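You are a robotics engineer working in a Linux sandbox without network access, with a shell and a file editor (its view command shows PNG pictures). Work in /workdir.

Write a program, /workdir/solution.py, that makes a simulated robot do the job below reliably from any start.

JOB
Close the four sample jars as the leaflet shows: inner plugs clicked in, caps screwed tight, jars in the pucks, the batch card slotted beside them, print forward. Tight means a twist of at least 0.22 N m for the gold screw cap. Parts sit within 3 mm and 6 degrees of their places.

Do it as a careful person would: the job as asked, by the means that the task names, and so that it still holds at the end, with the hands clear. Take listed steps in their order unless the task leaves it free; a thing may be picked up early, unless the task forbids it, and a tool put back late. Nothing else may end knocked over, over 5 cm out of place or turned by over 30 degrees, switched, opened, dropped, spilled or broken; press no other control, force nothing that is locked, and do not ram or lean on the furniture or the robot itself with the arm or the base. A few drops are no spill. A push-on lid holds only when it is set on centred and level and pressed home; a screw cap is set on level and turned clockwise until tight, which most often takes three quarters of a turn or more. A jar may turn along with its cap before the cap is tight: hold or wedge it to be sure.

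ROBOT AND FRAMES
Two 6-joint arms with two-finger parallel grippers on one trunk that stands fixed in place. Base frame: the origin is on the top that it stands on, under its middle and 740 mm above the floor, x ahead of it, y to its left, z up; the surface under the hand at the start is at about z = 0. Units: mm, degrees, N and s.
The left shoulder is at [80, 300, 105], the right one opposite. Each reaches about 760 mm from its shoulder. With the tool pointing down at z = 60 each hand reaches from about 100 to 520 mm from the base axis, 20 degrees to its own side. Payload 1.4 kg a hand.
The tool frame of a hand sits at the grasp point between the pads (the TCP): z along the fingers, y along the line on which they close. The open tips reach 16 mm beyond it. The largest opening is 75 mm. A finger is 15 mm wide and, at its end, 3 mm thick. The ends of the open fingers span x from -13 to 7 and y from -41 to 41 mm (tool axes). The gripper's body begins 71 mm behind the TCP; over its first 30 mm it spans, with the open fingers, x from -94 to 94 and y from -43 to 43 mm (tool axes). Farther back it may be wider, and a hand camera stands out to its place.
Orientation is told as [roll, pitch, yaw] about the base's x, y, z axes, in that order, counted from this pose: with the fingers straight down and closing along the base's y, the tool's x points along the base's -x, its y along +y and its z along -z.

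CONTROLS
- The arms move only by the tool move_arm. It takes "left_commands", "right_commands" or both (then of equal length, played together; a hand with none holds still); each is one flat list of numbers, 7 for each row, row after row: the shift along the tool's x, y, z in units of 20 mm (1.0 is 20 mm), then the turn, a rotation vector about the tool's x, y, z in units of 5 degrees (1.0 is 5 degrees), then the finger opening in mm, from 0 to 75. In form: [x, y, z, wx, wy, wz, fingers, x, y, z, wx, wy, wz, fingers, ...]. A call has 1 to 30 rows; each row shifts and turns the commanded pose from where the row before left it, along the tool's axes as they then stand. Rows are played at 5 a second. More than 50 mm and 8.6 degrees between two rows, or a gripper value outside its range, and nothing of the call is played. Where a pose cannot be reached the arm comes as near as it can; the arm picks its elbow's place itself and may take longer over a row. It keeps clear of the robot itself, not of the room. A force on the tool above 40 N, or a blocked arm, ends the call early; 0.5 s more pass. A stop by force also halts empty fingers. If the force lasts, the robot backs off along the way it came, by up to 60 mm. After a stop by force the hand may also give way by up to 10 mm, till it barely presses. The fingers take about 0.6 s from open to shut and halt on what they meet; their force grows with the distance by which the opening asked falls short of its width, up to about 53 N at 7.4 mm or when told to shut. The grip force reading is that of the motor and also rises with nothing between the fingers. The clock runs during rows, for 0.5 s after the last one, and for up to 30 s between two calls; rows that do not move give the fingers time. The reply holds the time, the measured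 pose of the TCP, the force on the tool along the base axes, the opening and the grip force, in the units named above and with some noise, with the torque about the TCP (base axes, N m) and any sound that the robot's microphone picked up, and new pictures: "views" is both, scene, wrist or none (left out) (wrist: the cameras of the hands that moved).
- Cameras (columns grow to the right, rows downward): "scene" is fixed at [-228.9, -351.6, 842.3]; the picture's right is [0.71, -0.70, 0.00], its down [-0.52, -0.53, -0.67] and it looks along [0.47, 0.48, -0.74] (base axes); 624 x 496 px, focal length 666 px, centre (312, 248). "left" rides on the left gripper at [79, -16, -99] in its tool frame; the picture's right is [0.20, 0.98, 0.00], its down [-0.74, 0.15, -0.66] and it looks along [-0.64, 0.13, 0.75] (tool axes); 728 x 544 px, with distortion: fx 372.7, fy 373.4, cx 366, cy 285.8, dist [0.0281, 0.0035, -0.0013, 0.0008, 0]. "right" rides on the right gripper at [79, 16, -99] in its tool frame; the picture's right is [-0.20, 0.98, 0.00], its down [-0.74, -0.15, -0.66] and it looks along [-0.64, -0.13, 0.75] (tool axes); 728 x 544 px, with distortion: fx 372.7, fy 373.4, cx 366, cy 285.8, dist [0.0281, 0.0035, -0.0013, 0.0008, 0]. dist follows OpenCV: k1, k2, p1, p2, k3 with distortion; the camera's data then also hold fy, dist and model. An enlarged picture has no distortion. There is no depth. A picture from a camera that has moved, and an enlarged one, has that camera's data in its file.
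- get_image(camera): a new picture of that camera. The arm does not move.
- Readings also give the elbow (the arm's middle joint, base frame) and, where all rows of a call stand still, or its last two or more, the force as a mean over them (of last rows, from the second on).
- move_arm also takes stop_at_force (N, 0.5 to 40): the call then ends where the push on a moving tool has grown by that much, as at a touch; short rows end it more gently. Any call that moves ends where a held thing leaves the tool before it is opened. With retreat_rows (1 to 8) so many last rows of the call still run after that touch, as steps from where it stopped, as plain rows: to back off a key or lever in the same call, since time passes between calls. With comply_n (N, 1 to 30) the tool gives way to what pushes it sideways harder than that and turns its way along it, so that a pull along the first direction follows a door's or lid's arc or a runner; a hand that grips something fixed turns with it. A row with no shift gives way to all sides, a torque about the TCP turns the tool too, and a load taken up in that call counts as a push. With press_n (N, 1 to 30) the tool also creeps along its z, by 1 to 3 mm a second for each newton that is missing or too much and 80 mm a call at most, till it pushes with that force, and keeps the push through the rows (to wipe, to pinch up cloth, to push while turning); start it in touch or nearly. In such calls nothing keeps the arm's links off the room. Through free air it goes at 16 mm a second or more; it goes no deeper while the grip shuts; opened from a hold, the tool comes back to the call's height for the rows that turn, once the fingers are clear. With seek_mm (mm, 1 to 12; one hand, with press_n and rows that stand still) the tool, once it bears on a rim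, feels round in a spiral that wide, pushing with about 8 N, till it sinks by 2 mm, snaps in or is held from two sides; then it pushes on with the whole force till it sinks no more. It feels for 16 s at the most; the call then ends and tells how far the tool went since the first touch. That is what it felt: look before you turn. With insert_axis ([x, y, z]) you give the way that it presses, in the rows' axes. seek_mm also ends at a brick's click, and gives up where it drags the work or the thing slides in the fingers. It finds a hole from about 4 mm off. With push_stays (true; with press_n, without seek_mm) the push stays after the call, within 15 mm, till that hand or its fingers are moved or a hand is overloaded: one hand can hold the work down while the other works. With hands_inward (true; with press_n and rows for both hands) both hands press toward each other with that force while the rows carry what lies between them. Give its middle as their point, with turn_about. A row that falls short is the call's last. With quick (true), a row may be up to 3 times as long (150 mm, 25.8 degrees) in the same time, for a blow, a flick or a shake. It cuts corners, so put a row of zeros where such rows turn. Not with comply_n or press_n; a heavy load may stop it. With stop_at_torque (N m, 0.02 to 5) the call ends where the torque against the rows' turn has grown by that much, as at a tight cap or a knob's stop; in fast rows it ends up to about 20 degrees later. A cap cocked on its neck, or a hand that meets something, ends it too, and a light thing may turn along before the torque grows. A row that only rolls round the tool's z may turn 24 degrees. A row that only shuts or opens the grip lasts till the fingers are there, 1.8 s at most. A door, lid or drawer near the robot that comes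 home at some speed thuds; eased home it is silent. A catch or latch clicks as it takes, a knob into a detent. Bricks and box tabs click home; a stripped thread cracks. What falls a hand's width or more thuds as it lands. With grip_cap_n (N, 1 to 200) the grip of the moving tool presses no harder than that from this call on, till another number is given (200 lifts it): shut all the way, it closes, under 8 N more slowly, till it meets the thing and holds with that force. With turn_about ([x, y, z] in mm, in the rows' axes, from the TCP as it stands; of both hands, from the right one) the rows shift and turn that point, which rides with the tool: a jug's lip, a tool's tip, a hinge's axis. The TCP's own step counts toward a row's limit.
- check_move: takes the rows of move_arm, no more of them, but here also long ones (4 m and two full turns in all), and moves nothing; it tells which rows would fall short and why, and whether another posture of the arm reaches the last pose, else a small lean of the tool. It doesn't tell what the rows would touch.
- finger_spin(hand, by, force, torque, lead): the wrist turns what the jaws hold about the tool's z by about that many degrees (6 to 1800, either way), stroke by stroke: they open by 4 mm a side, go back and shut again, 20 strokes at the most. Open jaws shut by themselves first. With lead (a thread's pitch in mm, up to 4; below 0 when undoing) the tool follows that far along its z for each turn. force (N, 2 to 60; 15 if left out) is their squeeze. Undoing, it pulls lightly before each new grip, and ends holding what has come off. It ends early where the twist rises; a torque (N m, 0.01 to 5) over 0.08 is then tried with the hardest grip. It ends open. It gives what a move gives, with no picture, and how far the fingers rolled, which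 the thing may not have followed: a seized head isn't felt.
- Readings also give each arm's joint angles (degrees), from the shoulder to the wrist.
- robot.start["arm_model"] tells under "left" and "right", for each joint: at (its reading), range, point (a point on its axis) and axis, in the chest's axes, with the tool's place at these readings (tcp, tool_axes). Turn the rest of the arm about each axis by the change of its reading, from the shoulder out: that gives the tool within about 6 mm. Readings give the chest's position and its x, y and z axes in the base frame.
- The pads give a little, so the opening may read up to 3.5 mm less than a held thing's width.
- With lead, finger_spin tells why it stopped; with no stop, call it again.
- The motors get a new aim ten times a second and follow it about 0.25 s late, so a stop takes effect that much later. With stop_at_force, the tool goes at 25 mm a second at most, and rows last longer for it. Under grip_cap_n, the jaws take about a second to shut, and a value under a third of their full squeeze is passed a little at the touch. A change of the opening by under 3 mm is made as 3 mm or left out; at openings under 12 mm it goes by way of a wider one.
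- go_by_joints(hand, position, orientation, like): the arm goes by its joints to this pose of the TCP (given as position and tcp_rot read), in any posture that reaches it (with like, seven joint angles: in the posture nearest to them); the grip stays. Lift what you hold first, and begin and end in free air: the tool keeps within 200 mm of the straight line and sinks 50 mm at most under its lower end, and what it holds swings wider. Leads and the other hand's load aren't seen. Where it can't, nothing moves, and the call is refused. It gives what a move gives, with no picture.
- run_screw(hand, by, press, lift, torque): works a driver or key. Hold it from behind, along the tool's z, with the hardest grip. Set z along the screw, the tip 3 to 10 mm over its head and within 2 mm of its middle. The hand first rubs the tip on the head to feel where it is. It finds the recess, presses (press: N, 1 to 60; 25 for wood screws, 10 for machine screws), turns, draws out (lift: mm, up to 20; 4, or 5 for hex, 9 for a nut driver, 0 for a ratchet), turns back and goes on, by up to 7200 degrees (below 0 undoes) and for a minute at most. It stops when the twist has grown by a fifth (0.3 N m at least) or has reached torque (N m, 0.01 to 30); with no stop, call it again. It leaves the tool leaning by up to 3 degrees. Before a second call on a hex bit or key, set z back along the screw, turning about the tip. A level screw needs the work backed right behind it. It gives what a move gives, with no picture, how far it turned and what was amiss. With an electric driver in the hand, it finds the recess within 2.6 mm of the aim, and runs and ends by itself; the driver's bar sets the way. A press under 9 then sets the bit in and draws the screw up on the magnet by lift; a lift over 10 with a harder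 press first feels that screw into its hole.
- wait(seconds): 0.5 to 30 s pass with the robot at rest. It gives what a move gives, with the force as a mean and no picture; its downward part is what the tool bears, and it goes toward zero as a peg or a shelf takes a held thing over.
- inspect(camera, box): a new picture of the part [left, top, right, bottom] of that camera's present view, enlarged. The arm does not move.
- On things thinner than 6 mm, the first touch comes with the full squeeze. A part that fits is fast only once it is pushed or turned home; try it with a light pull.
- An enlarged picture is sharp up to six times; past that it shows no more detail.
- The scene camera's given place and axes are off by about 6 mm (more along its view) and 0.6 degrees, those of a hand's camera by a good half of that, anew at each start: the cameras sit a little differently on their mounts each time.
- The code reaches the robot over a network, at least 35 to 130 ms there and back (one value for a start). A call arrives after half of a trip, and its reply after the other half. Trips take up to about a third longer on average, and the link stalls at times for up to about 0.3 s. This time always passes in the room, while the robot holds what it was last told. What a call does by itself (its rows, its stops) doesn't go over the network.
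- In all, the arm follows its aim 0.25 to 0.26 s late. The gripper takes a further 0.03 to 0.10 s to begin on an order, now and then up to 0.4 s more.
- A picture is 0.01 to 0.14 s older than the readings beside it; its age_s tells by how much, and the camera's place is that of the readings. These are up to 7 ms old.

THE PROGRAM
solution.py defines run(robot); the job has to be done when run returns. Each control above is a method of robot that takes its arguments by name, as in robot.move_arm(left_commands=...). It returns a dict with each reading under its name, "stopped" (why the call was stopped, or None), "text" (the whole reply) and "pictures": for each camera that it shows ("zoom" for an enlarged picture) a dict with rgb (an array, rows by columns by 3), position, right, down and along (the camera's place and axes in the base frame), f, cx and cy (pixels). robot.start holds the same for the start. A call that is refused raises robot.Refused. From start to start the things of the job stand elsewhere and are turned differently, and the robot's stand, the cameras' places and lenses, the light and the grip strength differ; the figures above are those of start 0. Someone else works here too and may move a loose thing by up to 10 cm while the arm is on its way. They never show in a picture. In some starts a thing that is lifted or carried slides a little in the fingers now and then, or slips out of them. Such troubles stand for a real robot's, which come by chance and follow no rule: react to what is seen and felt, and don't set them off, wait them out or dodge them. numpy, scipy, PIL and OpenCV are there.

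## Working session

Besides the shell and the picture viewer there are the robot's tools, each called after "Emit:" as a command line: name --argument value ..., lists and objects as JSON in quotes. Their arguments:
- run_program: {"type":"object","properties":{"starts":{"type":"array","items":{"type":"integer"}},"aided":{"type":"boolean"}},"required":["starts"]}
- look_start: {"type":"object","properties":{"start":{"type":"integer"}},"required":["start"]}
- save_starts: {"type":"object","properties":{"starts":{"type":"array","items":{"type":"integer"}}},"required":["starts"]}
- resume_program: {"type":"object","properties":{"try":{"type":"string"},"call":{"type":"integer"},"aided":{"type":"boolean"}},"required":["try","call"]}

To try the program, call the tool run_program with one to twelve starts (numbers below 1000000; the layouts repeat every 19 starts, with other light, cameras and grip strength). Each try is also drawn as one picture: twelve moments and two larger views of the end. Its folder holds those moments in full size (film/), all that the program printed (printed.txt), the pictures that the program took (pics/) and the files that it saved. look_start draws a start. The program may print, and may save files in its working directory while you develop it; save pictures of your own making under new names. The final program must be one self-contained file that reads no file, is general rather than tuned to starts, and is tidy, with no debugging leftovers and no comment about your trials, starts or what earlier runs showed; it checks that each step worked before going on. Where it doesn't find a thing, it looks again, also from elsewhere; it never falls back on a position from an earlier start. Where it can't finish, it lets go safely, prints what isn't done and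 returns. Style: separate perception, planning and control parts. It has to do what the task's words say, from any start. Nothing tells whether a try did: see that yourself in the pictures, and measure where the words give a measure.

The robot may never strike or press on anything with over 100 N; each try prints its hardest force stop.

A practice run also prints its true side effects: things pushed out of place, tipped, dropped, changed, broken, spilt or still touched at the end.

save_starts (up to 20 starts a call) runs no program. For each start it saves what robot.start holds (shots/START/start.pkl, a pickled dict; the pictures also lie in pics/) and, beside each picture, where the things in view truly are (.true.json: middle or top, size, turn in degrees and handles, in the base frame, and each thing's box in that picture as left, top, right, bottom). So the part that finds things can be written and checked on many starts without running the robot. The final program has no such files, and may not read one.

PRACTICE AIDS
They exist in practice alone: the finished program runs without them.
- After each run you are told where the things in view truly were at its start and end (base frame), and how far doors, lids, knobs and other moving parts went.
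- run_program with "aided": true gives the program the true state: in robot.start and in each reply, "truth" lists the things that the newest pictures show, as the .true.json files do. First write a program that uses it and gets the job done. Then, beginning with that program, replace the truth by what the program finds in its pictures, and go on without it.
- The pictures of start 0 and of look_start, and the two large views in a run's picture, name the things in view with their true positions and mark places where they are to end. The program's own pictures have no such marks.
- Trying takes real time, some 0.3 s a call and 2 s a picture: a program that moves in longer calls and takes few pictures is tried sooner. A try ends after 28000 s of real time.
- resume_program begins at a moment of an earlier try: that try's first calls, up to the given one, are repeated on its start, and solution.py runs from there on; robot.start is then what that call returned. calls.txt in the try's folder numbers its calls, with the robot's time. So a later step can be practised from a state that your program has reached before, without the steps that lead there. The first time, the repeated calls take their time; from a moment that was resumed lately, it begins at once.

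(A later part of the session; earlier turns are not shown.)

```bash
cd /workdir; cat src/60_planning.py
```

```text
# =============================================================================
# Planning: where a hand can be, how it gets there, and which hand does what
# =============================================================================

WIDEST = 75.0
TRAVEL_HEIGHT = 125.0       # of an empty hand
CARRY_HEIGHT = 55.0         # of a carried part's underside
HOVER = 6.0                 # between a part and what it is about to meet
CARD_HOVER = 55.0           # over a grip on the card, where the open fingers are clear of it
LEAST_MARGIN = 3.0          # degrees that the joints keep from their limits
TIP_CORNERS = np.array([[6.0, 0.0, 17.0], [-10.0, 0.0, 17.0]])
BODY_BEGINS = -55.0         # along the tool's z
LEANS = (12, 5, 19, 26, -2, 33, -10, -20, -30, 40)

# Bearing toward the other arm, distance from the arm's foot, height, further turn of the hand, lean.
LOOKOUTS = [(20, 250, 230, 0, 22), (55, 250, 230, 0, 22), (80, 200, 170, 0, 8), (45, 190, 150, 0, 1),
            (0, 190, 150, 70, 1), (-30, 190, 150, 70, 1), (-35, 220, 190, 0, 11), (-15, 250, 230, 0, 22),
            (-20, 190, 150, -70, 1), (-75, 190, 150, 70, 1)]
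RESTING = (-45, 200, 170, 0, 10)


def lookout_pose(arm, lookout, aside=0.0):
    inward = -np.sign(arm.foot[1])
    angle, distance, height, further, lean = lookout
    tool = pose(arm.foot + distance * direction(inward * (angle + aside)) + height * UP,
                hand_rotation(inward * (angle + aside + further), lean))
    return eased(arm, tool)


def viewpoint(arm, target, standoff, further=0.0, least_lean=0.0):
    """A reachable pose from which the fingers point at a target, which their camera then sees freely."""
    heading = bearing(target - arm.foot) + further
    for lean in np.arange(least_lean, 70.0, 2.0):
        rotation = hand_rotation(heading, lean)
        tool = pose(target - standoff * rotation[:, 2], rotation)
        tool = raised(tool, max(0.0, TRAVEL_HEIGHT - tool[2, 3]))
        if arm.margin(tool) > 2 * LEAST_MARGIN:
            return tool
    return None


def rack_viewpoints(arm, scene):
    """Poses from which to search for the rack, the likeliest first."""
    tools = []
    if scene.rack is not None:
        pucks = sorted(apply(scene.rack, PUCKS), key=lambda puck: gap(puck, arm.foot))
        tools += [viewpoint(arm, puck, standoff, least_lean=20.0) for standoff in (210, 160) for puck in pucks[:2]]
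    tools += [lookout_pose(arm, lookout, aside) for aside in (0, -15, 15) for lookout in LOOKOUTS[:2]]
    return [tool for tool in tools if tool is not None]


def leaned_into_reach(arm, tool, axis=None, pivot=None):
    """The pose with the fingertips swung outward by as little as brings it into reach, and that angle."""
    across = np.cross(direction(bearing(tool[:3, 3] - arm.foot)), UP)
    axis = across if axis is None else axis * np.sign(axis @ across)
    for angle in np.arange(0.0, 40.0, 1.5):
        leaned = turned_about(tool, tool[:3, 3] if pivot is None else pivot, angle * axis)
        if arm.margin(leaned) > LEAST_MARGIN:
            return leaned, angle
    return tool, math.inf


def hand_points(opening):
    """Points on the outside of the fingers, the gripper's body and its camera, in the tool's frame."""
    fingers = []
    for z in np.linspace(FINGER_TIP, BODY_BEGINS, 9):
        front = np.interp(-z, [-FINGER_TIP, -BODY_BEGINS], [-11.0, -93.0])
        thickness = np.interp(-z, [-FINGER_TIP, 12.0, -BODY_BEGINS], [3.5, 9.0, 29.0])
        fingers += itertools.product((7.0, front / 2, front), (-opening / 2 - thickness, opening / 2 + thickness), [z])
        fingers += itertools.product([front], (-opening / 2, opening / 2), [z])
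    body = itertools.product(np.linspace(-93.0, 10.0, 5), (-43, -21, 0, 21, 43), [BODY_BEGINS])
    camera = itertools.product((76, 104), (-30, 0, 30), (-86, -120))
    return np.array([*fingers, *body, *camera])


def clearance(points, cylinders):
    """The least distance of points from upright cylinders (x, y, radius, top)."""
    beside = np.linalg.norm(points[:, None, :2] - cylinders[:, :2], axis=2) - cylinders[:, 2]
    return np.maximum(beside, points[:, None, 2] - cylinders[:, 3]).min(initial=math.inf)


def room_from_own_arm(arm, tool):
    """Roughly how far the hand keeps from its own foot and upper arm; the robot has the last word on this."""
    reading, joints, _ = arm.kinematics.chain(arm.calibration.posture_for(tool)[0])
    balls = np.array([[80, -16 * np.sign(arm.foot[1]), -146, 70],
                      [0, -37, 0, 55], [0, 37, 0, 55], [-10, -44, -61, 70], [-10, 44, -61, 70]])
    centres = apply(reading, balls[:, :3])
    from_foot = distances_to_segment(centres, arm.foot, arm.foot + joints[1, 2] * UP) - 8.0
    return (np.minimum(from_foot, distances_to_segment(centres, joints[1], joints[2])) - balls[:, 3]).min()


def eased(arm, tool):
    """A pose in free air, leaned and shifted outward by as little as brings it into reach and off the own arm."""
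    outward = direction(bearing(tool[:3, 3] - arm.foot))
    for shift in np.arange(0.0, 49.0, 8.0):
        result = leaned_into_reach(arm, shifted(tool, shift * outward))[0]
        if room_from_own_arm(arm, result) > 6.0:
            break
    return result


def room_for(arm, tool, points, obstacles):
    """How far the hand keeps from obstacles, the trunk and the other arm, and its body from the table."""
    placed = apply(tool, points)
    columns = [[0.0, 0.0, 60.0, math.inf], [arm.foot[0], -arm.foot[1], 140.0, math.inf]]
    return min(clearance(placed, np.r_[obstacles, columns]), placed[points[:, 2] <= BODY_BEGINS, 2].min() - 3.0)


def route(arm, scene, goal):
    """Poses that lead straight up, across by the joints at a height that clears everything, and down."""
    points, lowest = hand_points(WIDEST), TRAVEL_HEIGHT
    if arm.load:
        points = np.r_[points, apply(arm.load.in_tool, rim_points(arm.load.kind))]
        lowest = CARRY_HEIGHT + goal[2, 3] - lowest_point(arm.load.kind, goal @ arm.load.in_tool)
    ends, obstacles = (arm.tool, goal), scene.obstacles()

    def lifted(tool, height):
        return eased(arm, raised(tool, height - tool[2, 3])) if height > tool[2, 3] + 1 else tool
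    for height in np.arange(lowest, lowest + 91.0, 15.0):
        first, last = (arm.kinematics.solve(lifted(end, height))[0] for end in ends)
        count = max(1, math.ceil(np.abs((last - first) / [3.5, 3.5, 4.5, 7, 7, 7]).max()))
        across = [arm.kinematics.chain(angles)[0] for angles in np.linspace(first, last, count + 1)]
        across = [raised(tool, max(0.0, height - tool[2, 3])) for tool in across]
        if all(clearance(apply(tool, points), obstacles) > 11.0 for tool in across):
            break
    up, down = ([lifted(end, z) for z in np.arange(end[2, 3] + 25.0, height - 10.0, 25.0)] for end in ends)
    return up + [eased(arm, tool) for tool in across] + down[::-1] + [goal]


def grip_in_part(kind, lean):
    """The tool's pose in the frame of an upright part, with the part's axis through the pads."""
    rotation = hand_rotation(0.0, lean)
    lowest = min((rotation @ corner)[2] for corner in TIP_CORNERS)
    return pose([-(rotation @ [-1.0, 0, 12.0])[0], 0.0, kind.tips_at - lowest], rotation)


def fingertip_on(point, rotation):
    """The tool's pose in which the tip of the shut fingers touches a point."""
    return pose(point - rotation @ TIP_CORNERS[0], rotation)


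def spun(part, angle):
    """A part turned anticlockwise about its own axis."""
    return part @ pose(rotation=turn([0, 0, angle]))


def best_first(ways, most=None):
    return sorted(ways, key=lambda way: -way.merit)[:most]


@dataclass
class Stance:
    """A hand at a part: the part's pose, turned to suit the hand, and the tool's pose in the part's frame."""
    merit: float
    part: np.ndarray
    grip: np.ndarray

    def tool(self, height=0.0, clockwise=0.0):
        return raised(spun(self.part, -clockwise), height) @ self.grip


def suitability(arm, stance, opening, hover, obstacles, stroke=0.0, least_margin=LEAST_MARGIN):
    """How much reach and room a stance leaves for coming down and for a clockwise stroke; None if too little."""
    tools = [stance.tool(0.0, angle) for angle in np.linspace(0.0, stroke, 1 + math.ceil(stroke / 30.0))]
    margin = min(arm.margin(tool) for tool in [stance.tool(hover), *tools])
    if margin <= least_margin:
        return None
    points = hand_points(opening)
    room = min(room_for(arm, tool, points, obstacles) for tool in tools)
    from_own_arm = min(room_from_own_arm(arm, tool) for tool in tools) - 5.0
    if room <= 1.0 or from_own_arm <= -12.0:
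        return None
    return min(room, from_own_arm, 10.0) + 0.5 * min(margin, 8.0)


def stances_at(arm, scene, part, grip, opening, hover, stroke=0.0, least_margin=LEAST_MARGIN):
    """The headings that suit a hand at a round part, the best first."""
    outward = bearing(part[:3, 3] - arm.foot) - bearing(part[:3, 0]) + stroke / 2
    if max(arm.margin(spun(part, outward + further) @ grip) for further in (-70, 0, 70)) < -20.0:
        return []
    stances, obstacles = [], scene.obstacles(but=part[:3, 3])
    for further in range(-90, 91, 15):
        stance = Stance(0.0, spun(part, outward + further), grip)
        merit = suitability(arm, stance, opening, hover, obstacles, stroke, least_margin)
        if merit is not None:
            stances.append(Stance(merit - 0.03 * abs(further), stance.part, grip))
    return best_first(stances)


def finger_hover(kind):
    """How far over its grip the open hand is clear of a part."""
    return kind.height - kind.tips_at + HOVER


@dataclass
class Transfer:
    """One hand taking a thing to a place; with no place, to wherever it can be stood up."""
    merit: float
    arm: object
    thing: Thing
    stance: Stance
    place: np.ndarray

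    def is_like(self, other):
        distance, angle = distance_and_angle(self.stance.tool(), other.stance.tool())
        return self.arm is other.arm and distance < 15.0 and angle < 6.0


def direct_transfers(arm, scene, kind, things, place):
    """The ways in which one arm can take one of some round things to a place."""
    transfers = []
    stroke = kind.first_turn if scene.on_rack(place[:3, 3]) else 0.0
    for lean in LEANS:
        grip = grip_in_part(kind, lean)
        for target in stances_at(arm, scene, place, grip, kind.grip_opening, kind.entry + 2 * HOVER, stroke)[:1]:
            for thing in things:
                effort = 0.08 * abs(lean - LEANS[0]) + stretch(arm, thing.position, place[:3, 3]) / 3e4
                for source in stances_at(arm, scene, thing.pose, grip, kind.grip_opening, finger_hover(kind))[:3]:
                    transfers.append(Transfer((source.merit + target.merit) / 2 - effort, arm, thing, source, place))
    return transfers


def releases(kind, in_tool):
    """Stances over the origin for letting go of a held part, so that it comes to rest as near upright as may be."""
    points, stances = hand_points(kind.grip_opening), []
    for lean in range(-69, 70, 3):
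        tool = pose(rotation=hand_rotation(0.0, lean))
        part, body = tool @ in_tool, apply(tool, points[points[:, 2] <= BODY_BEGINS])
        table = min(lowest_point(kind, part), apply(tool, TIP_CORNERS)[:, 2].min(), body[:, 2].min() - 7.0)
        drop, tilt = lowest_point(kind, part) - table, tilt_of(part)
        rests_at = 0.0 if tilt < kind.falls_upright else 180.0 if kind is PLUG or tilt > 135.0 else 90.0
        if drop < kind.may_drop and (rests_at == 0.0 or abs(tilt - rests_at) < 15.0):
            merit = -rests_at - 0.3 * abs(tilt - rests_at) - 0.5 * drop - 0.08 * abs(lean - LEANS[0])
            stances.append(Stance(merit, np.eye(4), shifted(tool, -part[:3, 3] * [1, 1, 0] - table * UP)))
    return best_first(stances)


def righting_transfers(arm, scene, thing):
    """The grips across a fallen part's level diameter from which the hand can turn it toward upright."""
    kind, axis = thing.kind, thing.pose[:3, 2]
    girth = apply(thing.pose, kind.girth_at * UP)
    tips = max(girth[2] - 5.0, lowest_point(kind, thing.pose) - 0.5)
    obstacles, transfers = scene.obstacles(but=thing.position) - [0.0, 0.0, 4.0, 4.0], []
    for lean, heading in itertools.product(range(-48, 49, 6), bearing(axis) + np.arange(0.0, 360.0, 15.0)):
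        upright = pose([girth[0], girth[1], tips - kind.tips_at], turn([0, 0, heading]))
        stance, askew = Stance(0.0, upright, grip_in_part(kind, lean)), abs(axis @ upright[:3, 1])
        merit = suitability(arm, stance, kind.grip_opening, 2 * kind.radius, obstacles) if askew < 0.27 else None
        for release in [] if merit is None else releases(kind, inverse(stance.tool()) @ thing.pose)[:1]:
            merit += release.merit - 60.0 * askew - stretch(arm, girth) / 3e4
            transfers.append(Transfer(merit, arm, thing, stance, None))
    return transfers


def free_spots(scene, kind, cost, but=None):
    """Places on the bare table in front of the rack with room all round, the cheapest first."""
    obstacles = scene.obstacles(but)
    spots = [np.array([x, y, 0.0]) for x in range(170, 400, 20) for y in range(-400, 620, 20)]
    spots = [spot for spot in spots if clearance(spot[None], obstacles) > kind.radius + 30.0
             and not scene.on_rack(spot, kind.radius + 15.0)]
    return [pose(spot) for spot in sorted(spots, key=cost)]


def stances_for_putting_down(arm, scene):
    """Ways to put the held part on the bare table. One that has to lie on its side gets its top turned toward the arm."""
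    kind, in_tool = arm.load.kind, arm.load.in_tool
    spots = free_spots(scene, kind, lambda spot: stretch(arm, spot) + 10.0 * gap(spot, arm.tool[:3, 3]))
    for release, spot in itertools.product(releases(kind, in_tool)[:6], spots[:90:3]):
        stances = stances_at(arm, scene, spot, release.grip, kind.grip_opening, 2 * HOVER)
        if tilt_of(release.grip @ in_tool) >= kind.falls_upright:
            stances.sort(key=lambda stance: (stance.tool() @ in_tool)[:3, 2] @ (spot[:3, 3] - arm.foot))
        yield from stances[:1]


def stretch(arm, *points):
    """A measure of how far points lie from where an arm works with ease."""
    return sum((gap(point, arm.foot) - 250.0) ** 2 for point in points)


def round_transfers(arms, scene, kind, place):
    """Ways to get a thing of a kind to a place, the best first.

    Before them come those that stand a fallen one up, after them those to a spot on the way there.
    """
    things = [thing for thing in scene.of_kind(kind) if thing.stands]
    for thing in scene.of_kind(kind):
        if not thing.stands:
            yield from best_first([way for arm in arms for way in righting_transfers(arm, scene, thing)], 6)
    yield from best_first([way for arm in arms for way in direct_transfers(arm, scene, kind, things, place)], 8)
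    taker = min(arms, key=lambda arm: gap(place[:3, 3], arm.foot))
    for arm, thing in sorted(itertools.product(arms, things), key=lambda pair: gap(pair[0].foot, pair[1].position)):
        spots = free_spots(scene, kind, lambda spot: 2 * stretch(arm, spot) + stretch(taker, spot))
        for spot in spots[:24:6]:
            yield from best_first(direct_transfers(arm, scene, kind, [thing], spot), 12)


def card_lean(arm, stance, height, about_underside=False):
    """The pose at a height over a stance at the card, leaning out of the card's plane as reach needs, and that lean."""
    pivot = raised(stance.part, height)[:3, 3] if about_underside else None
    return leaned_into_reach(arm, stance.tool(height), stance.part[:3, 1], pivot)


def card_path(arm, stance, heights, about_underside=False):
    return [card_lean(arm, stance, height, about_underside)[0] for height in heights]


def between_pads(card_in_tool):
    """The card's pose in the tool's frame once the pads have drawn it flat between them."""
    normal = card_in_tool[:3, 0]
    flat = turned_about(card_in_tool, np.zeros(3), np.degrees(np.cross(normal, [0, np.sign(normal[1]), 0])))
    flat[1, 3] = 0.0
    return flat


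def card_transfers(arms, scene, kind, slot):
    """The grips on the card's faces with which one hand reaches both its stand and the slot, the best first."""
    ways, card = [], scene.of_kind(kind)[0]
    around_card, around_slot = scene.obstacles(but=card.position), scene.obstacles(but=slot[:3, 3])
    for arm, heading, lean in itertools.product(arms, (90, -90), range(-20, 61, 10)):
        for along, higher in ((0, 0), (-12, 0), (12, 0), (0, 15)):
            grip = pose([0, along, higher], turn([0, 0, heading])) @ grip_in_part(CARD, lean)
            source, target = Stance(0.0, card.pose, grip), Stance(0.0, slot, grip)
            taken, pick_lean = card_lean(arm, source, 0.0)
            hover_lean = card_lean(arm, source, CARD_HOVER)[1] if pick_lean < 14.0 else math.inf
            slot_lean = card_lean(arm, target, CARD.entry + HOVER, True)[1] if hover_lean < 24.0 else math.inf
            if slot_lean < 10.0:
                room = min(room_for(arm, taken, hand_points(CARD.grip_opening), around_card),
                           room_for(arm, target.tool(), hand_points(16.0), around_slot))
                effort = pick_lean + 0.2 * hover_lean + 2 * slot_lean + 0.05 * (abs(lean - 10) + abs(along) + higher)
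                margin = min(arm.margin(source.tool(CARD_HOVER)), arm.margin(target.tool(CARD.entry + HOVER)))
                merit = min(room, 10.0) + 0.3 * np.clip(margin, 0.0, 8.0) - effort
                ways += [Transfer(merit, arm, card, source, slot)] * bool(room > 2.0)
    return best_first(ways, 24)
```

```bash
cd /workdir; cat dev/debug.py; cat dev/x_drop.py; cat dev/summ.py
```

```text
# ---- dev only: tracing by wrapping
import pickle, time as _time, functools, traceback
np.set_printoptions(precision=1, suppress=True, linewidth=200)
_out = open("dev.txt", "w"); _L = [None]; _calls = [0]; _t0 = _time.time(); TRUTH = {}
_print = print
def say(*a):
    _print(f"[{_L[0].latest['t']:.0f} #{_calls[0]}]" if _L[0] else "", *a, file=_out); _out.flush()
def print(*a):
    say("PRINT", *a)
    if "tight at" not in str(a[0]): _print(*a)
def extra(L):
    keep = [l for l in L["text"].splitlines() if not l.startswith(("t:", "left_", "right_", "chest", "truth", "left joints allow", "right joints allow", "stops so far", "picture"))]
    return " / ".join(keep)[:300]
LOG = []
_call = Link.call
def _logged(self, control, **a):
    _L[0] = self; r = _call(self, control, **a); _calls[0] += 1
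    if r.get("truth"): TRUTH["t"] = r["truth"]
    if control == "move_arm" and extra(r): say("   *", extra(r))
    LOG.append((control, a, {k: v for k, v in r.items() if k != "pictures" and (k != "truth" or control == "get_image")})); return r
Link.call = _logged
def tr(kind, at, within=45):
    T = [t for t in TRUTH.get("t", []) if t["name"].endswith(kind.name) and gap(t["centre"], at) < within]
    return " ".join(f"T{[round(x) for x in t['centre'][:2]]}z{t['foot_top_z']}t{t['tilt']}y{t['yaw']:.0f}" for t in T)
_n = [0]; VIEWS = []
def wrap(cls, name, after=None, before=None):
    get = (lambda n: globals()[n]) if cls is None else (lambda n: getattr(cls, n))
    f = get(name)
    @functools.wraps(f)
    def g(*a, **k):
        if before: before(*a, **k)
        r = f(*a, **k)
        if after: after(r, *a, **k)
        return r
    if cls is None: globals()[name] = g
    else: setattr(cls, name, g)
_last = {}
def _fit(r, view, outline_for, *a, **k):
    _last["dz"] = (view.pose @ r.in_camera)[2, 3] - a[0][2, 3]
    _last["fit"] = r; _last["outline"] = outline_for
wrap(HandView, "measure", _fit); wrap(HandView, "measure_held", _fit)
def overlay(view, tag):
    fit = _last["fit"]; im = cv2.resize(view.rgb, None, fx=1.5, fy=1.5, interpolation=cv2.INTER_CUBIC)
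    o = _last["outline"](inverse(fit.in_camera)[:3, 3]); pix = view.pixels(apply(fit.in_camera, o.points))
    for u, v in (pix[view.shows(pix)] + .5) * 1.5 - .5:
        cv2.circle(im, (int(u * 16), int(v * 16)), 10, (255, 0, 0), -1, cv2.LINE_AA, 4)
    cv2.imwrite(f"o{_calls[0]:04d}_{tag}.jpg", im[..., ::-1])
def sup(): return f"{_last['fit'].support:.2f}/{_last['fit'].count}"
def _look(view, arm):
    _last["view"] = view
    VIEWS.append((_calls[0], arm.side, view.reading, arm.tool_in_camera, arm.width, arm.calibration.state.copy(), arm.calibration.covariance.copy(), None if arm.load is None else (arm.load.kind.name, arm.load.in_tool)))
wrap(Arm, "look", _look)
def things(scene): return " ".join(f"{t.kind.name}({t.position[0]:.0f},{t.position[1]:.0f},{t.position[2]:.0f})" for t in sorted(scene.things, key=lambda t: t.kind.name))
wrap(Scene, "acquire", lambda r, s, v: say("acquire", r, None if s.rack is None else s.rack[:2, 3], v.calibration.state[:6]))
wrap(Scene, "locate", lambda r, *a, **k: _last.update(rack=("R" if _last["fit"].good(.6, 70) or _last["fit"].good(.7, 35) else "r") + sup()))
wrap(Scene, "take_in", lambda r, s, v: say(" take_in", _last.get("rack"), [s.unaccounted(k) for k in KINDS]))
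wrap(Hands, "survey", lambda r, h: say("things", things(h.scene)))
wrap(Hands, "search", lambda r, h, kind, v: say("searched", kind.name, "missing", h.scene.unaccounted(kind), " ".join(f"{t.middle.round()}t{tilt_of(t.pose):.0f}" for t in h.scene.of_kind(kind)), [i for k, i in h.scene.seated if k is kind]))
wrap(Scene, "strangers", lambda r, s, v, kind: say(" strangers", [f"{t.middle.round()}t{tilt_of(t.pose):.0f}q{t.quality:.2f}{'S' * t.stands} {tr(kind, t.middle, 25)}" for t in r]))
wrap(Scene, "likeliest", lambda r, s, vs, t: say("  likeliest of", len(vs), "views for", t.middle, f"t{tilt_of(t.pose):.0f} ->", r and f"{r.middle} t{tilt_of(r.pose):.0f} {tr(r.kind, r.middle, 30)}"))
wrap(Hands, "let_go", before=lambda h, arm: say("  let go", f"tilt {tilt_of(arm.held):.0f} low {lowest_point(arm.load.kind, arm.held):.1f} at {arm.held[:2, 3]} hand tilt {180 - tilt_of(arm.tool):.0f}", arm.value("force")) if not h.scene.on_rack(arm.held[:3, 3]) else 0)
wrap(Scene, "confirm", lambda r, s, v, t, *a: (say("  confirm", t.kind.name, r, sup(), _last["rack"], t.position, "moved", t.position - _last["was"], f"dz {_last['dz']:.1f}", tr(t.kind, t.position)), overlay(v, "confirm") if not r or t.kind is CARD else 0), before=lambda s, v, t, *a: _last.update(was=t.position.copy()))
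wrap(Scene, "measure_seated", lambda r, s, v, k, i: (say("  seated", k.name, sup(), _last["rack"], None if r is None else twist_between(s.seat(k, i), r), tr(k, s.seat(k, i)[:3, 3])), overlay(v, "seated_" + k.name)))
def _held(r, view, outline, in_tool, slack):
    _last["held"] = f"{sup()} {twist_between(in_tool, view.in_tool(r))}"
    if r.support < 0.7 or slack[0] < 1: overlay(view, "held")
wrap(HandView, "measure_held", _held)
wrap(Hands, "watch_load", lambda r, h, arm: say("  held", _last["held"], _last["rack"], "w", arm.width, "at", apply(arm.held, [0, 0, arm.load.kind.height / 2]), f"t{tilt_of(arm.held):.0f}", tr(arm.load.kind, arm.held[:3, 3], 20)))
def lean_of(g): return -math.degrees(math.atan2(-g[0, 2], -g[2, 2])) if abs(g[1, 2]) < 1e-3 else math.degrees(math.acos(-g[2, 2]))
def _plan(ok, h, r):
    say("PLAN" if ok else "REFUSED", f"{r.arm.side} {r.thing.kind.name} {r.thing.position} -> {None if r.place is None else r.place[:3, 3]} merit {r.merit:.1f} lean {lean_of(r.stance.grip):.0f} grip {r.stance.grip[:3, 3]} heading {wrapped(bearing(-r.stance.tool()[:3, 0]) - bearing(r.thing.position - r.arm.foot)):.0f}", "" if ok else LOG[-1][2]["text"][:200])
wrap(Hands, "can_pick", _plan)
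wrap(Hands, "take", lambda r, h, arm, t, part: say("  tips at", round(min(apply(arm.tool, TIP_CORNERS)[:, 2]) - part[2, 3], 1)))
wrap(Hands, "shut_on", lambda r, h, arm, *a: say("  grip w", arm.width, arm.value("finger_force")))
wrap(Hands, "set_down_round", lambda r, h, arm, *a, **k: say("  down", twist_between(r.part, arm.tool @ arm.load.in_tool), arm.value("force")))
wrap(Hands, "insert_card", lambda r, j, arm, slot: say("  down", twist_between(slot, arm.tool @ arm.load.in_tool), arm.value("force")))
wrap(Job, "turn_cap", lambda r, j, arm, st, stroke, force, *a: say(f"  turn {stroke:.0f} F{np.linalg.norm(force):.0f}"))
wrap(Job, "feel_twist", lambda r, j, arm, st, angles, force, *a: say(f"  feel F{np.linalg.norm(force):.0f} twist {r:.2f}"))
wrap(Hands, "wiggle_down", before=lambda *a: say("  WIGGLE"))
wrap(Job, "straighten_plug", before=lambda *a: say("  STRAIGHTEN"))
wrap(Job, "stand_over", lambda r, j, kind, *a, **k: say("  stand_over", kind.name, r[0].side, f"lean {lean_of(r[1].grip):.0f} stroke {r[2]} merit {r[1].merit:.1f}"))
wrap(Link, "heard", lambda r, l, *a: say("  snap at", l.latest["left_force"], l.latest["right_force"]) if r else 0)
SNAPS = {}
def snapshot(j):
    sc = j.scene
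    return copy.deepcopy(dict(
        arms=[dict(state=a.calibration.state, covariance=a.calibration.covariance, angles=a.calibration.angles, aim=a.aim, opening=a.opening, parked=a.parked, tool_in_camera=a.tool_in_camera,
                   load=a.load and (a.load.kind.name, a.load.in_tool, a.load.origin)) for a in j.hands.arms],
        rack=sc.rack, things=[(t.kind.name, t.pose, t.quality) for t in sc.things], seated=[(k.name, i) for k, i in sc.seated], emptied=sc.emptied,
        latest={k: v for k, v in j.link.latest.items() if k not in ("pictures", "truth")}))
def _attempt(j, what, *a):
    say("==", what, f"real {_time.time() - _t0:.0f}"); SNAPS[_calls[0]] = (what, snapshot(j))
wrap(Job, "attempt", before=_attempt)
wrap(Hands, "recover", before=lambda h: say("  RECOVER"))
_run = run
def run(robot):
    try: _run(robot)
    except Exception: say(traceback.format_exc()); raise
    finally:
        say("END real", round(_time.time() - _t0)); pickle.dump((dict(robot.start, pictures=None), LOG, VIEWS, SNAPS), open("log.pkl", "wb"))


# ---- dev only: let go of each part once, somewhere on its way, and see whether the program copes
import random as _random
_rng = _random.Random(); _drop = dict(left=None, armed=False, seeded=False)
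DROP_KINDS = ("jar", "plug", "cap")
def _arm_drop(j, what, *a):
    if not _drop["seeded"]:
        _rng.seed(str(j.link.robot.start["left_position"]) + "a"); _drop["seeded"] = True
    _drop["armed"] = any(k in what for k in DROP_KINDS) and _rng.random() < (0.4 if "jar" in what else 0.8); _drop["left"] = None
wrap(Job, "attempt", before=_arm_drop)
def _taken(r, h, arm, *a):
    if _drop["armed"]: _drop["left"] = _rng.randint(3, 20); _drop["armed"] = False
wrap(Hands, "take", _taken)
wrap(Hands, "lower_into", before=lambda *a: _drop.update(left=None))
_send0 = Arm._send
def _send(self, control, rows, **o):
    if control != "move_arm" or not self.load or _drop["left"] is None: return _send0(self, control, rows, **o)
    if _drop["left"] >= len(rows):
        _drop["left"] -= len(rows); return _send0(self, control, rows, **o)
    k, kind = _drop["left"], self.load.kind; _drop["left"] = None
    rows = [list(r) for r in rows[:k + 3]]
    for r in rows[k:]: r[6] = min(75.0, kind.grip_width + 14.0)
    if len(rows) - k < 3: rows += [[0] * 6 + [rows[-1][6]]] * 2
    reply = _send0(self, control, rows, **o); self.opening = rows[-1][6]
    self.link.call("wait", seconds=2.0)
    self.link.call("get_image", camera="scene"); T = TRUTH["t"]
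    self.link.call("get_image", camera=self.side); T = T + [t for t in TRUTH["t"] if t["centre"] not in [u["centre"] for u in T]]
    sc = _drop["scene"]
    known = [t.position for t in sc.things] + [sc.seat(*e)[:3, 3] for e in sc.seated if e[0] is kind]
    T = [t for t in T if t["name"].endswith(kind.name) and all(gap(t["centre"], p) > 18 for p in known)]
    say("DROP", kind.name, "row", k, "held", self.held[:3, 3], "->", [(t["centre"], t["foot_top_z"], t["tilt"], "rack" if sc.on_rack(np.array(t["centre"])) else "") for t in T])
    return dict(reply, stopped="the held thing left the tool")
Arm._send = _send
wrap(Hands, "calibrate", before=lambda h: _drop.update(scene=h.scene))
Job.tighten_cap = lambda self, index: self.check_seated(self.hands.nearest(self.scene.seat(CAP, index)), CAP, index)
Job.TRIES = 4
_views0 = Hands.views_of_table
Hands.views_of_table = lambda self: itertools.islice(_views0(self), 20)
def print(*a): say("PRINT", *a)
Job.slot_card = lambda self: None
# one line per start: final truth as last seen in dev.txt
import re,sys,glob
for pat in sys.argv[1:]:
  for f in sorted(glob.glob(f'/workdir/runs/{pat}*/dev.txt')):
    L=open(f).read().splitlines(); caps=[]; 
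    for i,l in enumerate(L):
        m=re.search(r'cap (\d) is tight at ([\d.]+)',l)
        if m: caps.append(m[2]+'@'+(re.search(r'z\[(\d+)',L[i-1]) or '??')[1])
    card=[l for l in L if 'seated card' in l]
    print(f.split('/')[-2],*caps,'card',card[-1].split(']')[-2][-22:]+card[-1].split(']')[-1] if card else None,'snaps',sum('snap at' in l for l in L),'wig',sum('WIGGLE' in l for l in L),'str',sum('STRAIGHTEN' in l for l in L),'rec',sum('RECOVER' in l for l in L))
```

```bash
cd /workdir; grep -E "DROP|PRINT|let go|PLAN.*None|Traceback|RECOVER|stopped" runs/051_start103/dev.txt | tail -30 | cut -c1-220; echo; cat src/30_parts.py | sed -n 1,260p
```

```text
[334 #185] PRINT the jar of puck 4: the right arm lost the jar
[334 #185]   RECOVER
[474 #290] DROP plug row 6 held [310.8 261.5 105.7] -> [([270.0, 308.0, 20.0], [1.0, 39.0], 31, '')]
[474 #290] PRINT the plug of puck 3: the left arm lost the plug
[474 #290]   RECOVER
[482 #299] PLAN left plug [265.4 305.   17. ] -> None merit 11.6 lean 18 grip [-4.7  0.  20.9] heading 107 
[509 #314]   let go tilt 1 low 1.0 at [292.2 421.2] hand tilt 12 [0.8, -0.6, 0.1]
[588 #374] DROP plug row 1 held [219.7 249.1  85.6] -> [([187.0, 276.0, 24.0], [20.0, 27.0], 0, '')]
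[588 #374] PRINT the plug of puck 4: the left arm lost the plug
[588 #374]   RECOVER
[692 #435] DROP cap row 17 held [369.4 213.5  92.9] -> [([75.0, -136.0, 11.0], [0.0, 21.0], 0, ''), ([151.0, -327.0, 11.0], [0.0, 21.0], 0, ''), ([439.0, 196.0, 24.0], [-2.0, 50.0], 147, ''), ([237.0, -312.0, 11.0], [0.0
[692 #435] PRINT the cap of puck 1: the left arm lost the cap
[692 #435]   RECOVER
[976 #594]   let go tilt 0 low 2.6 at [170.1 -19.6] hand tilt 31 [-0.8, -0.6, 0.5]
[1133 #697] DROP cap row 8 held [ 380.2 -152.1  114.8] -> [([439.0, 196.0, 24.0], [-2.0, 50.0], 147, ''), ([321.0, -317.0, 11.0], [0.0, 21.0], 0, '')]
[1133 #697] PRINT the cap of puck 3: the right arm lost the cap
[1133 #697]   RECOVER
[1342 #822] PLAN right cap [363.2  41.1  72.6] -> None merit 12.2 lean 24 grip [-5.8  0.  23. ] heading 13 
[1364 #836]    * stopped in row 6 (right hand): the held thing left the tool; the commanded pose is now the measured one
[1366 #839] DROP cap row 10 held [305.4 -10.  112. ] -> [([439.0, 196.0, 24.0], [-2.0, 50.0], 147, ''), ([262.0, 21.0, 40.0], [30.0, 51.0], 0, '')]
[1366 #839] PRINT the cap of puck 4: the right arm lost the cap
[1366 #839]   RECOVER
[1388 #850] PLAN left cap [268.9  16.2  30.8] -> None merit 13.5 lean 12 grip [-3.5  0.  22.9] heading -23 
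[1410 #862] PRINT the cap of puck 4: something is in the way of the left hand
[1410 #862]   RECOVER
[1420 #869] PRINT the cap of puck 4: something is in the way of the left hand
[1420 #869]   RECOVER
[1433 #875] PRINT the cap of puck 4: something is in the way of the left hand
[1433 #875]   RECOVER
[1450 #883] PRINT Not done: the cap of puck 4 (something is in the way of the left hand)



# ----------------------------------------------------------------- the parts
# A part's frame has its origin in the middle of its underside, z up.

JAR_RADIUS, JAR_HEIGHT = 27.0, 41.0
PLUG_RADIUS, PLUG_HEIGHT, PLUG_FLOOR = 22.3, 7.0, 1.2
CAP_RADIUS, CAP_HEIGHT = 28.0, 21.0
BOARD_HEIGHT, PEDESTAL_HEIGHT = 8.5, 20.0
CARD_WIDTH, CARD_HEIGHT, CARD_FOOT = 60.0, 70.0, 12.0
STAND_HEIGHT = 28.0

# The rack's frame: on the table under the middle of the four pucks, x away from its front.
PUCK_PITCH, PUCK_TOP, PUCK_FLOOR = 84.0, 41.0, 30.0
PUCKS = [np.array([0.0, (1.5 - k) * PUCK_PITCH, 0.0]) for k in range(4)]
SLOT, SLOT_TOP, SLOT_HALF = np.array([0.0, -212.0, 0.0]), 27.5, (7.5, 36.0)
PLATE_TOP, RACK_HALF_WIDTH, RACK_ENDS = 5.6, 45.5, (-271.5, 200.0)
STACK_TOP = 80.0

FINGER_TIP = 16.0


def jar_outline(eye):
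    """The glass hardly shows, so this is the outline of the cream in it."""
    if eye[2] < 0:
        return Outline.joined([Outline.circle([0, 0, 6.7], 20.1), Outline.circle([0, 0, 9.4], 22.3).facing(eye, 0.2),
                               Outline.circle([0, 0, 23.4], 22.35).facing(eye, 0.35)])
    top = Outline.circle([0, 0, 31.2], 19.0)
    shoulder = Outline.circle([0, 0, 23.4], 22.35).clear_of(eye, [(0, 0, 19.5, 24, 31.2)])
    return Outline.joined([top, shoulder, Outline.circle([0, 0, 9.4], 22.3, -1).facing(eye, 0.35)])


def plug_outline(eye):
    if eye[2] < 0:
        flange = Outline.circle([0, 0, 6.2], PLUG_RADIUS)
        return Outline.joined([Outline.circle([0, 0, 0], 17.7), flange.clear_of(eye, [(0, 0, 18.2, 0, 6)])])
    return Outline.joined([Outline.circle([0, 0, PLUG_HEIGHT], PLUG_RADIUS).facing(eye, -1, -0.1),
                           Outline.circle([0, 0, 5.7], PLUG_RADIUS).facing(eye, 0.1),
                           Outline.circle([0, 0, PLUG_HEIGHT], 17.4, 1, 56),
                           Outline.circle([0, 0, PLUG_HEIGHT], 4.2, -1, 16)])


def cap_outline(eye):
    if eye[2] < 0:
        return Outline.joined([Outline.circle([0, 0, 0], 23.7), Outline.circle([0, 0, 0], 27.4).facing(eye, -1, 0.0),
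                               Outline.circle([0, 0, 20.3], 27.5).facing(eye, 0.35)])
    return Outline.joined([Outline.circle([0, 0, CAP_HEIGHT], 24.3),
                           Outline.circle([0, 0, 20.3], 27.3).facing(eye, -1, 0.0),
                           Outline.circle([0, 0, 16.0], 27.45).facing(eye, 0.35)])


def full_cap_outline(eye):
    """Against a light background or at a slant the rim shows poorly, so the edges of the gold are taken too."""
    gold = [Outline.circle([0, 0, 16.9], 24.05).facing(eye, -1, -0.3), Outline.circle([0, 0, 0], 27.3).facing(eye, 0.5)]
    return Outline.joined([cap_outline(eye), *(gold if eye[2] > 0 else [])])


def card_outline(eye, lowest=24.0):
    """Top and side edges of the card's face (x is its normal), down to a height."""
    toward, half = (1.0 if eye[0] > 0 else -1.0), CARD_WIDTH / 2
    edges = [Outline.line([-toward, -half + 1, CARD_HEIGHT], [-toward, half - 1, CARD_HEIGHT], UP, spacing=1.5)]
    for side in (-1, 1):
        face = -toward if eye[1] * side > half else toward
        edges.append(Outline.line([face, side * half, lowest], [face, side * half, CARD_HEIGHT - 1], [0, side, 0], spacing=1.5))
    return Outline.joined(edges)


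def full_card_outline(eye):
    toward, half = (1.0 if eye[0] > 0 else -1.0), CARD_WIDTH / 2
    return Outline.joined([card_outline(eye, 0.0),
                           Outline.line([toward, -half + 1, 0], [toward, half - 1, 0], -UP, spacing=1.5)])


def rack_outline(eye, cylinders=()):
    edges = []
    for puck in PUCKS:
        edges += [Outline.circle(puck + PUCK_TOP * UP, 36.4), Outline.circle(puck + PUCK_TOP * UP, 29.55, count=48),
                  Outline.circle(puck + 39.0 * UP, 27.45)]
    for axis, side in ((0, -1), (0, 1), (1, -1)):
        outward, along = side * np.eye(3)[axis], np.eye(3)[1 - axis] * (SLOT_HALF[1 - axis] - 2)
        middle = SLOT + outward * SLOT_HALF[axis]
        middle[2] = PLATE_TOP if (eye - middle) @ outward > 0 else SLOT_TOP
        edges.append(Outline.line(middle - along, middle + along, outward, 1))
    across, end = RACK_HALF_WIDTH, RACK_ENDS[0]
    edges += [Outline.line([side * across, end + 3, PLATE_TOP], [side * across, end + 88, PLATE_TOP], [side, 0, 0], -1, 4.0)
              for side in (-1, 1)]
    edges.append(Outline.line([3 - across, end, PLATE_TOP], [across - 3, end, PLATE_TOP], [0, -1, 0], -1, 4.0))
    return Outline.joined(edges).clear_of(eye, cylinders)


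def fingers_outline(opening):
    """The fingers as their own hand's camera sees them, in the tool's frame."""
    edges = []
    for side in (-1, 1):
        def corner(x, thickness, z):
            return np.array([x, side * (opening / 2 + 0.55 + thickness), z])
        slope = [corner(-9.0, 0, 15), corner(-19.55, 0, 3), corner(-35.3, 0, -20)]
        back = [corner(4.65, 2.85, 14), corner(5.55, 6.85, -12.2), corner(6.35, 15.5, -35)]
        edges += [Outline.line(a, b, [-1, 0, 1], 1, 1.7) for a, b in zip(slope, slope[1:])]
        edges += [Outline.line(a, b, [0, side, 0], 1, 1.7) for a, b in zip(back, back[1:])]
        edges.append(Outline.line(corner(4.6, 0.4, FINGER_TIP), corner(4.6, 1.2, FINGER_TIP), UP, 1, 0.2))
    return Outline.joined(edges)


def hand_mask(view, tool_in_camera, opening):
    """The pixels that the hand covers in its own camera's picture, with a small margin."""
    sections = [(FINGER_TIP, 5, -8, 3.5), (-12, 6, -31, 7.5), (-42, 8, -52, 23), (-72, 8, -60, 30)]
    solids = [[(x, y, z) for x in (-60, 12) for y in np.arange(-70, 71, 20) for z in (-62, -80)]]
    for side in (-1, 1):
        for pair in zip(sections, sections[1:]):
            solids.append([(x, side * (opening / 2 + y), z) for z, back, front, thickness in pair
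                           for x, y in ((back, 0), (back, thickness), (front, 0))])
    mask = np.zeros(view.hidden.shape, np.uint8)
    for solid in solids:
        corners = view.pixels(apply(tool_in_camera, solid))
        cv2.fillConvexPoly(mask, cv2.convexHull(corners.round().astype(np.int32)), 1)
    return cv2.dilate(mask, np.ones((9, 9), np.uint8)) > 0


# ------------------------------------------------------------ finding things

WORK_AREA = (30.0, 680.0, -560.0, 760.0)
RACK_AREA = (240.0, 600.0, -420.0, 660.0)


def brightness(colours):
    return np.mean(colours, -1)


def warmth(colours):
    """How much redder than blue, on a log scale, so that a colour cast only shifts it."""
    return np.log((colours[..., 0] + 8.0) / (colours[..., 2] + 8.0))


class TopView:
    """A picture laid onto a level plane; rows run along x, columns along y."""

    def __init__(self, view, height, area, cell=1.5):
        self.cell = cell
        self.points = np.stack(np.meshgrid(np.arange(area[0], area[1], cell), np.arange(area[2], area[3], cell),
                                           [height], indexing="ij"), -1)[:, :, 0]
        pixels = view.project(self.points).astype(np.float32)
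        self.shown = view.shows(pixels)
        self.colour = cv2.GaussianBlur(cv2.remap(view.image, pixels, None, cv2.INTER_LINEAR), (0, 0), 0.6)

    def ring_response(self, rings):
        """How well each cell suits as the centre of these (radius, step) brightness edges."""
        grey = brightness(self.colour)
        slopes = np.stack([cv2.Sobel(grey, cv2.CV_32F, 0, 1), cv2.Sobel(grey, cv2.CV_32F, 1, 0)]) / 8
        slopes *= cv2.erode(self.shown.astype(np.uint8), np.ones((5, 5), np.uint8)) / (np.hypot(*slopes) + 3.0)
        half = int(max(radius for radius, _ in rings) / self.cell) + 4
        offsets = np.mgrid[-half:half + 1, -half:half + 1] * self.cell
        distance = np.hypot(*offsets) + 1e-6
        kernel = sum(step * np.exp(-0.5 * ((distance - radius) / 1.3) ** 2) for radius, step in rings)
        kernel /= np.abs(kernel).sum()
        return sum(cv2.filter2D(s, -1, kernel * o / distance, borderType=cv2.BORDER_CONSTANT)
                   for s, o in zip(slopes, offsets))

    def peaks(self, response, least, most):
        found = np.argwhere((response == maximum_filter(response, round(20 / self.cell))) & (response > least))
        found = sorted(map(tuple, found), key=lambda cell: -response[cell])
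        return [self.points[cell] for cell in found[:most]]


def ring_colours(view, part, radii, height):
    rings = [Outline.circle(height * UP, radius, count=32).points for radius in radii]
    return view.colours(apply(part, np.concatenate(rings)))


def eye_of(view, part):
    return apply(inverse(part), view.pose[:3, 3])


def looks_like_jar(view, part, table):
    """The cream is warmer than the table, and lighter unless its face is turned from the light."""
    from_above = eye_of(view, part)[2] > 0
    cream = ring_colours(view, part, (6, 11, 16), 31.5 if from_above else 6.7)
    if len(cream) < 30:
        return False
    light, least = brightness(cream), 1.15 if abs(part[2, 2]) > 0.8 else 0.6
    return (0.1 < np.median(warmth(cream)) - warmth(table) < 0.6
            and np.median(light) > least * brightness(table) and np.percentile(light, 10) > 0.7 * np.median(light))


def looks_like_plug(view, part, table):
    from_above = eye_of(view, part)[2] > 0
    white = ring_colours(view, part, (19.8,), PLUG_HEIGHT) if from_above else ring_colours(view, part, (5, 14), 0.0)
    return (len(white) >= 10 and -0.2 < np.median(warmth(white)) - warmth(table) < (0.4 if from_above else 0.2)
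            and np.percentile(brightness(white), 20) > 1.15 * brightness(table))


def looks_like_cap(view, part, table):
    """A cap is gold but for a white ring round its top."""
    def is_gold(colours):
        return len(colours) >= 15 and np.median(warmth(colours)) - warmth(table) > 0.45
    eye = eye_of(view, part)
    if eye[2] < 0:
        return is_gold(ring_colours(view, part, (25.6,), 0.0))
    wall = Outline.circle([0, 0, 0], CAP_RADIUS).facing(eye, 0.4).points
    side = view.colours(apply(part, np.concatenate([wall + z * UP for z in (5, 8, 11)])))
    return ((is_gold(ring_colours(view, part, (10, 16, 21), 18.0)) or is_gold(side))
            and not is_gold(ring_colours(view, part, (25.8,), CAP_HEIGHT)))


@dataclass(frozen=True)
class Kind:
    """What is known of a kind of part. Heights over the table are those of its underside."""
    name: str
    count: int
    radius: float
    height: float
    stands_at: float        # where it is laid out
    seat: float             # where it ends up in the rack
    entry: float            # how far over its seat it may first touch
    lowered_to: float       # the height over its seat that the hand aims at to set it down
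    proud: float            # how far over its seat it may be then
    play: float             # and how far aside
    seen_within: tuple      # how far aside, how high and how tilted it may seem when seated
    grip_width: float
    grip_opening: float
    grip_force: float
    tips_at: float          # height of the fingertips over its underside
    outline: object         # as it stands
    full_outline: object    # as it is held or has fallen
    least_support: float
    slides_by: tuple = (2, 2, 3, 4, 4, 0.01)    # in the fingers, as deviations of a twist
    looks_right: object = None
    rings: tuple = ()       # (radius, step) of the edges in its top face
    ring_height: float = 0.0
    faces: tuple = ()       # (radius, height, +1 if it shows from above and -1 if from below) of its clearest circles
    girth_at: float = 0.0   # the height at which it is widest
    falls_upright: float = 0.0  # the tilt from which it still comes to stand
    may_drop: float = 4.0
    first_turn: float = 0.0     # by which the hand that sets it in the rack turns it


JAR = Kind("jar", 4, JAR_RADIUS, JAR_HEIGHT, stands_at=0.0,
           seat=PUCK_FLOOR, entry=12.0, lowered_to=-3.5, proud=5.0, play=2.5, seen_within=(4.0, 6.0, 6.0),
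           grip_width=54.0, grip_opening=75.0, grip_force=30.0, tips_at=16.0,
           outline=jar_outline, full_outline=jar_outline, least_support=0.65, looks_right=looks_like_jar,
           rings=((19.3, -1),), ring_height=31.2,
           faces=((19.0, 31.2, 1), (20.1, 6.7, -1), (22.3, 9.4, -1)), girth_at=14.0, falls_upright=25.0)
PLUG = Kind("plug", 4, PLUG_RADIUS, PLUG_HEIGHT, stands_at=PEDESTAL_HEIGHT,
            seat=66.5, entry=4.5, lowered_to=1.0, proud=6.0, play=2.2, seen_within=(2.5, 2.8, 3.0),
            grip_width=44.6, grip_opening=60.0, grip_force=15.0, tips_at=2.9,
            outline=plug_outline, full_outline=plug_outline, least_support=0.8, looks_right=looks_like_plug,
            rings=((22.5, -1), (17.0, 0.6)), ring_height=PLUG_HEIGHT,
            faces=((22.3, 6.5, 1), (17.4, 7.0, 1), (22.3, 6.5, -1), (17.7, 0.0, -1)), girth_at=5.7,
            falls_upright=79.0, may_drop=45.0)
CAP = Kind("cap", 4, CAP_RADIUS, CAP_HEIGHT, stands_at=0.0,
           seat=57.5, entry=16.5, lowered_to=-1.5, proud=5.5, play=2.8, seen_within=(3.5, 6.0, 4.0),
           grip_width=56.0, grip_opening=72.0, grip_force=40.0, tips_at=5.0,
           outline=cap_outline, full_outline=full_cap_outline, least_support=0.6, looks_right=looks_like_cap,
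           rings=((28.0, -1), (24.0, 0.5)), ring_height=CAP_HEIGHT, first_turn=60.0,
           faces=((24.3, 21.0, 1), (27.5, 20.0, 1), (23.7, 0.0, -1), (27.4, 0.0, -1)), girth_at=10.5,
           falls_upright=35.0)
CARD = Kind("card", 1, 31.0, CARD_HEIGHT, stands_at=CARD_FOOT,
            seat=12.0, entry=15.5, lowered_to=-2.0, proud=4.0, play=3.5, seen_within=(3.0, 3.0, 6.0),
            grip_width=2.0, grip_opening=44.0, grip_force=25.0, tips_at=27.0,
            outline=card_outline, full_outline=full_card_outline, least_support=0.8,
```

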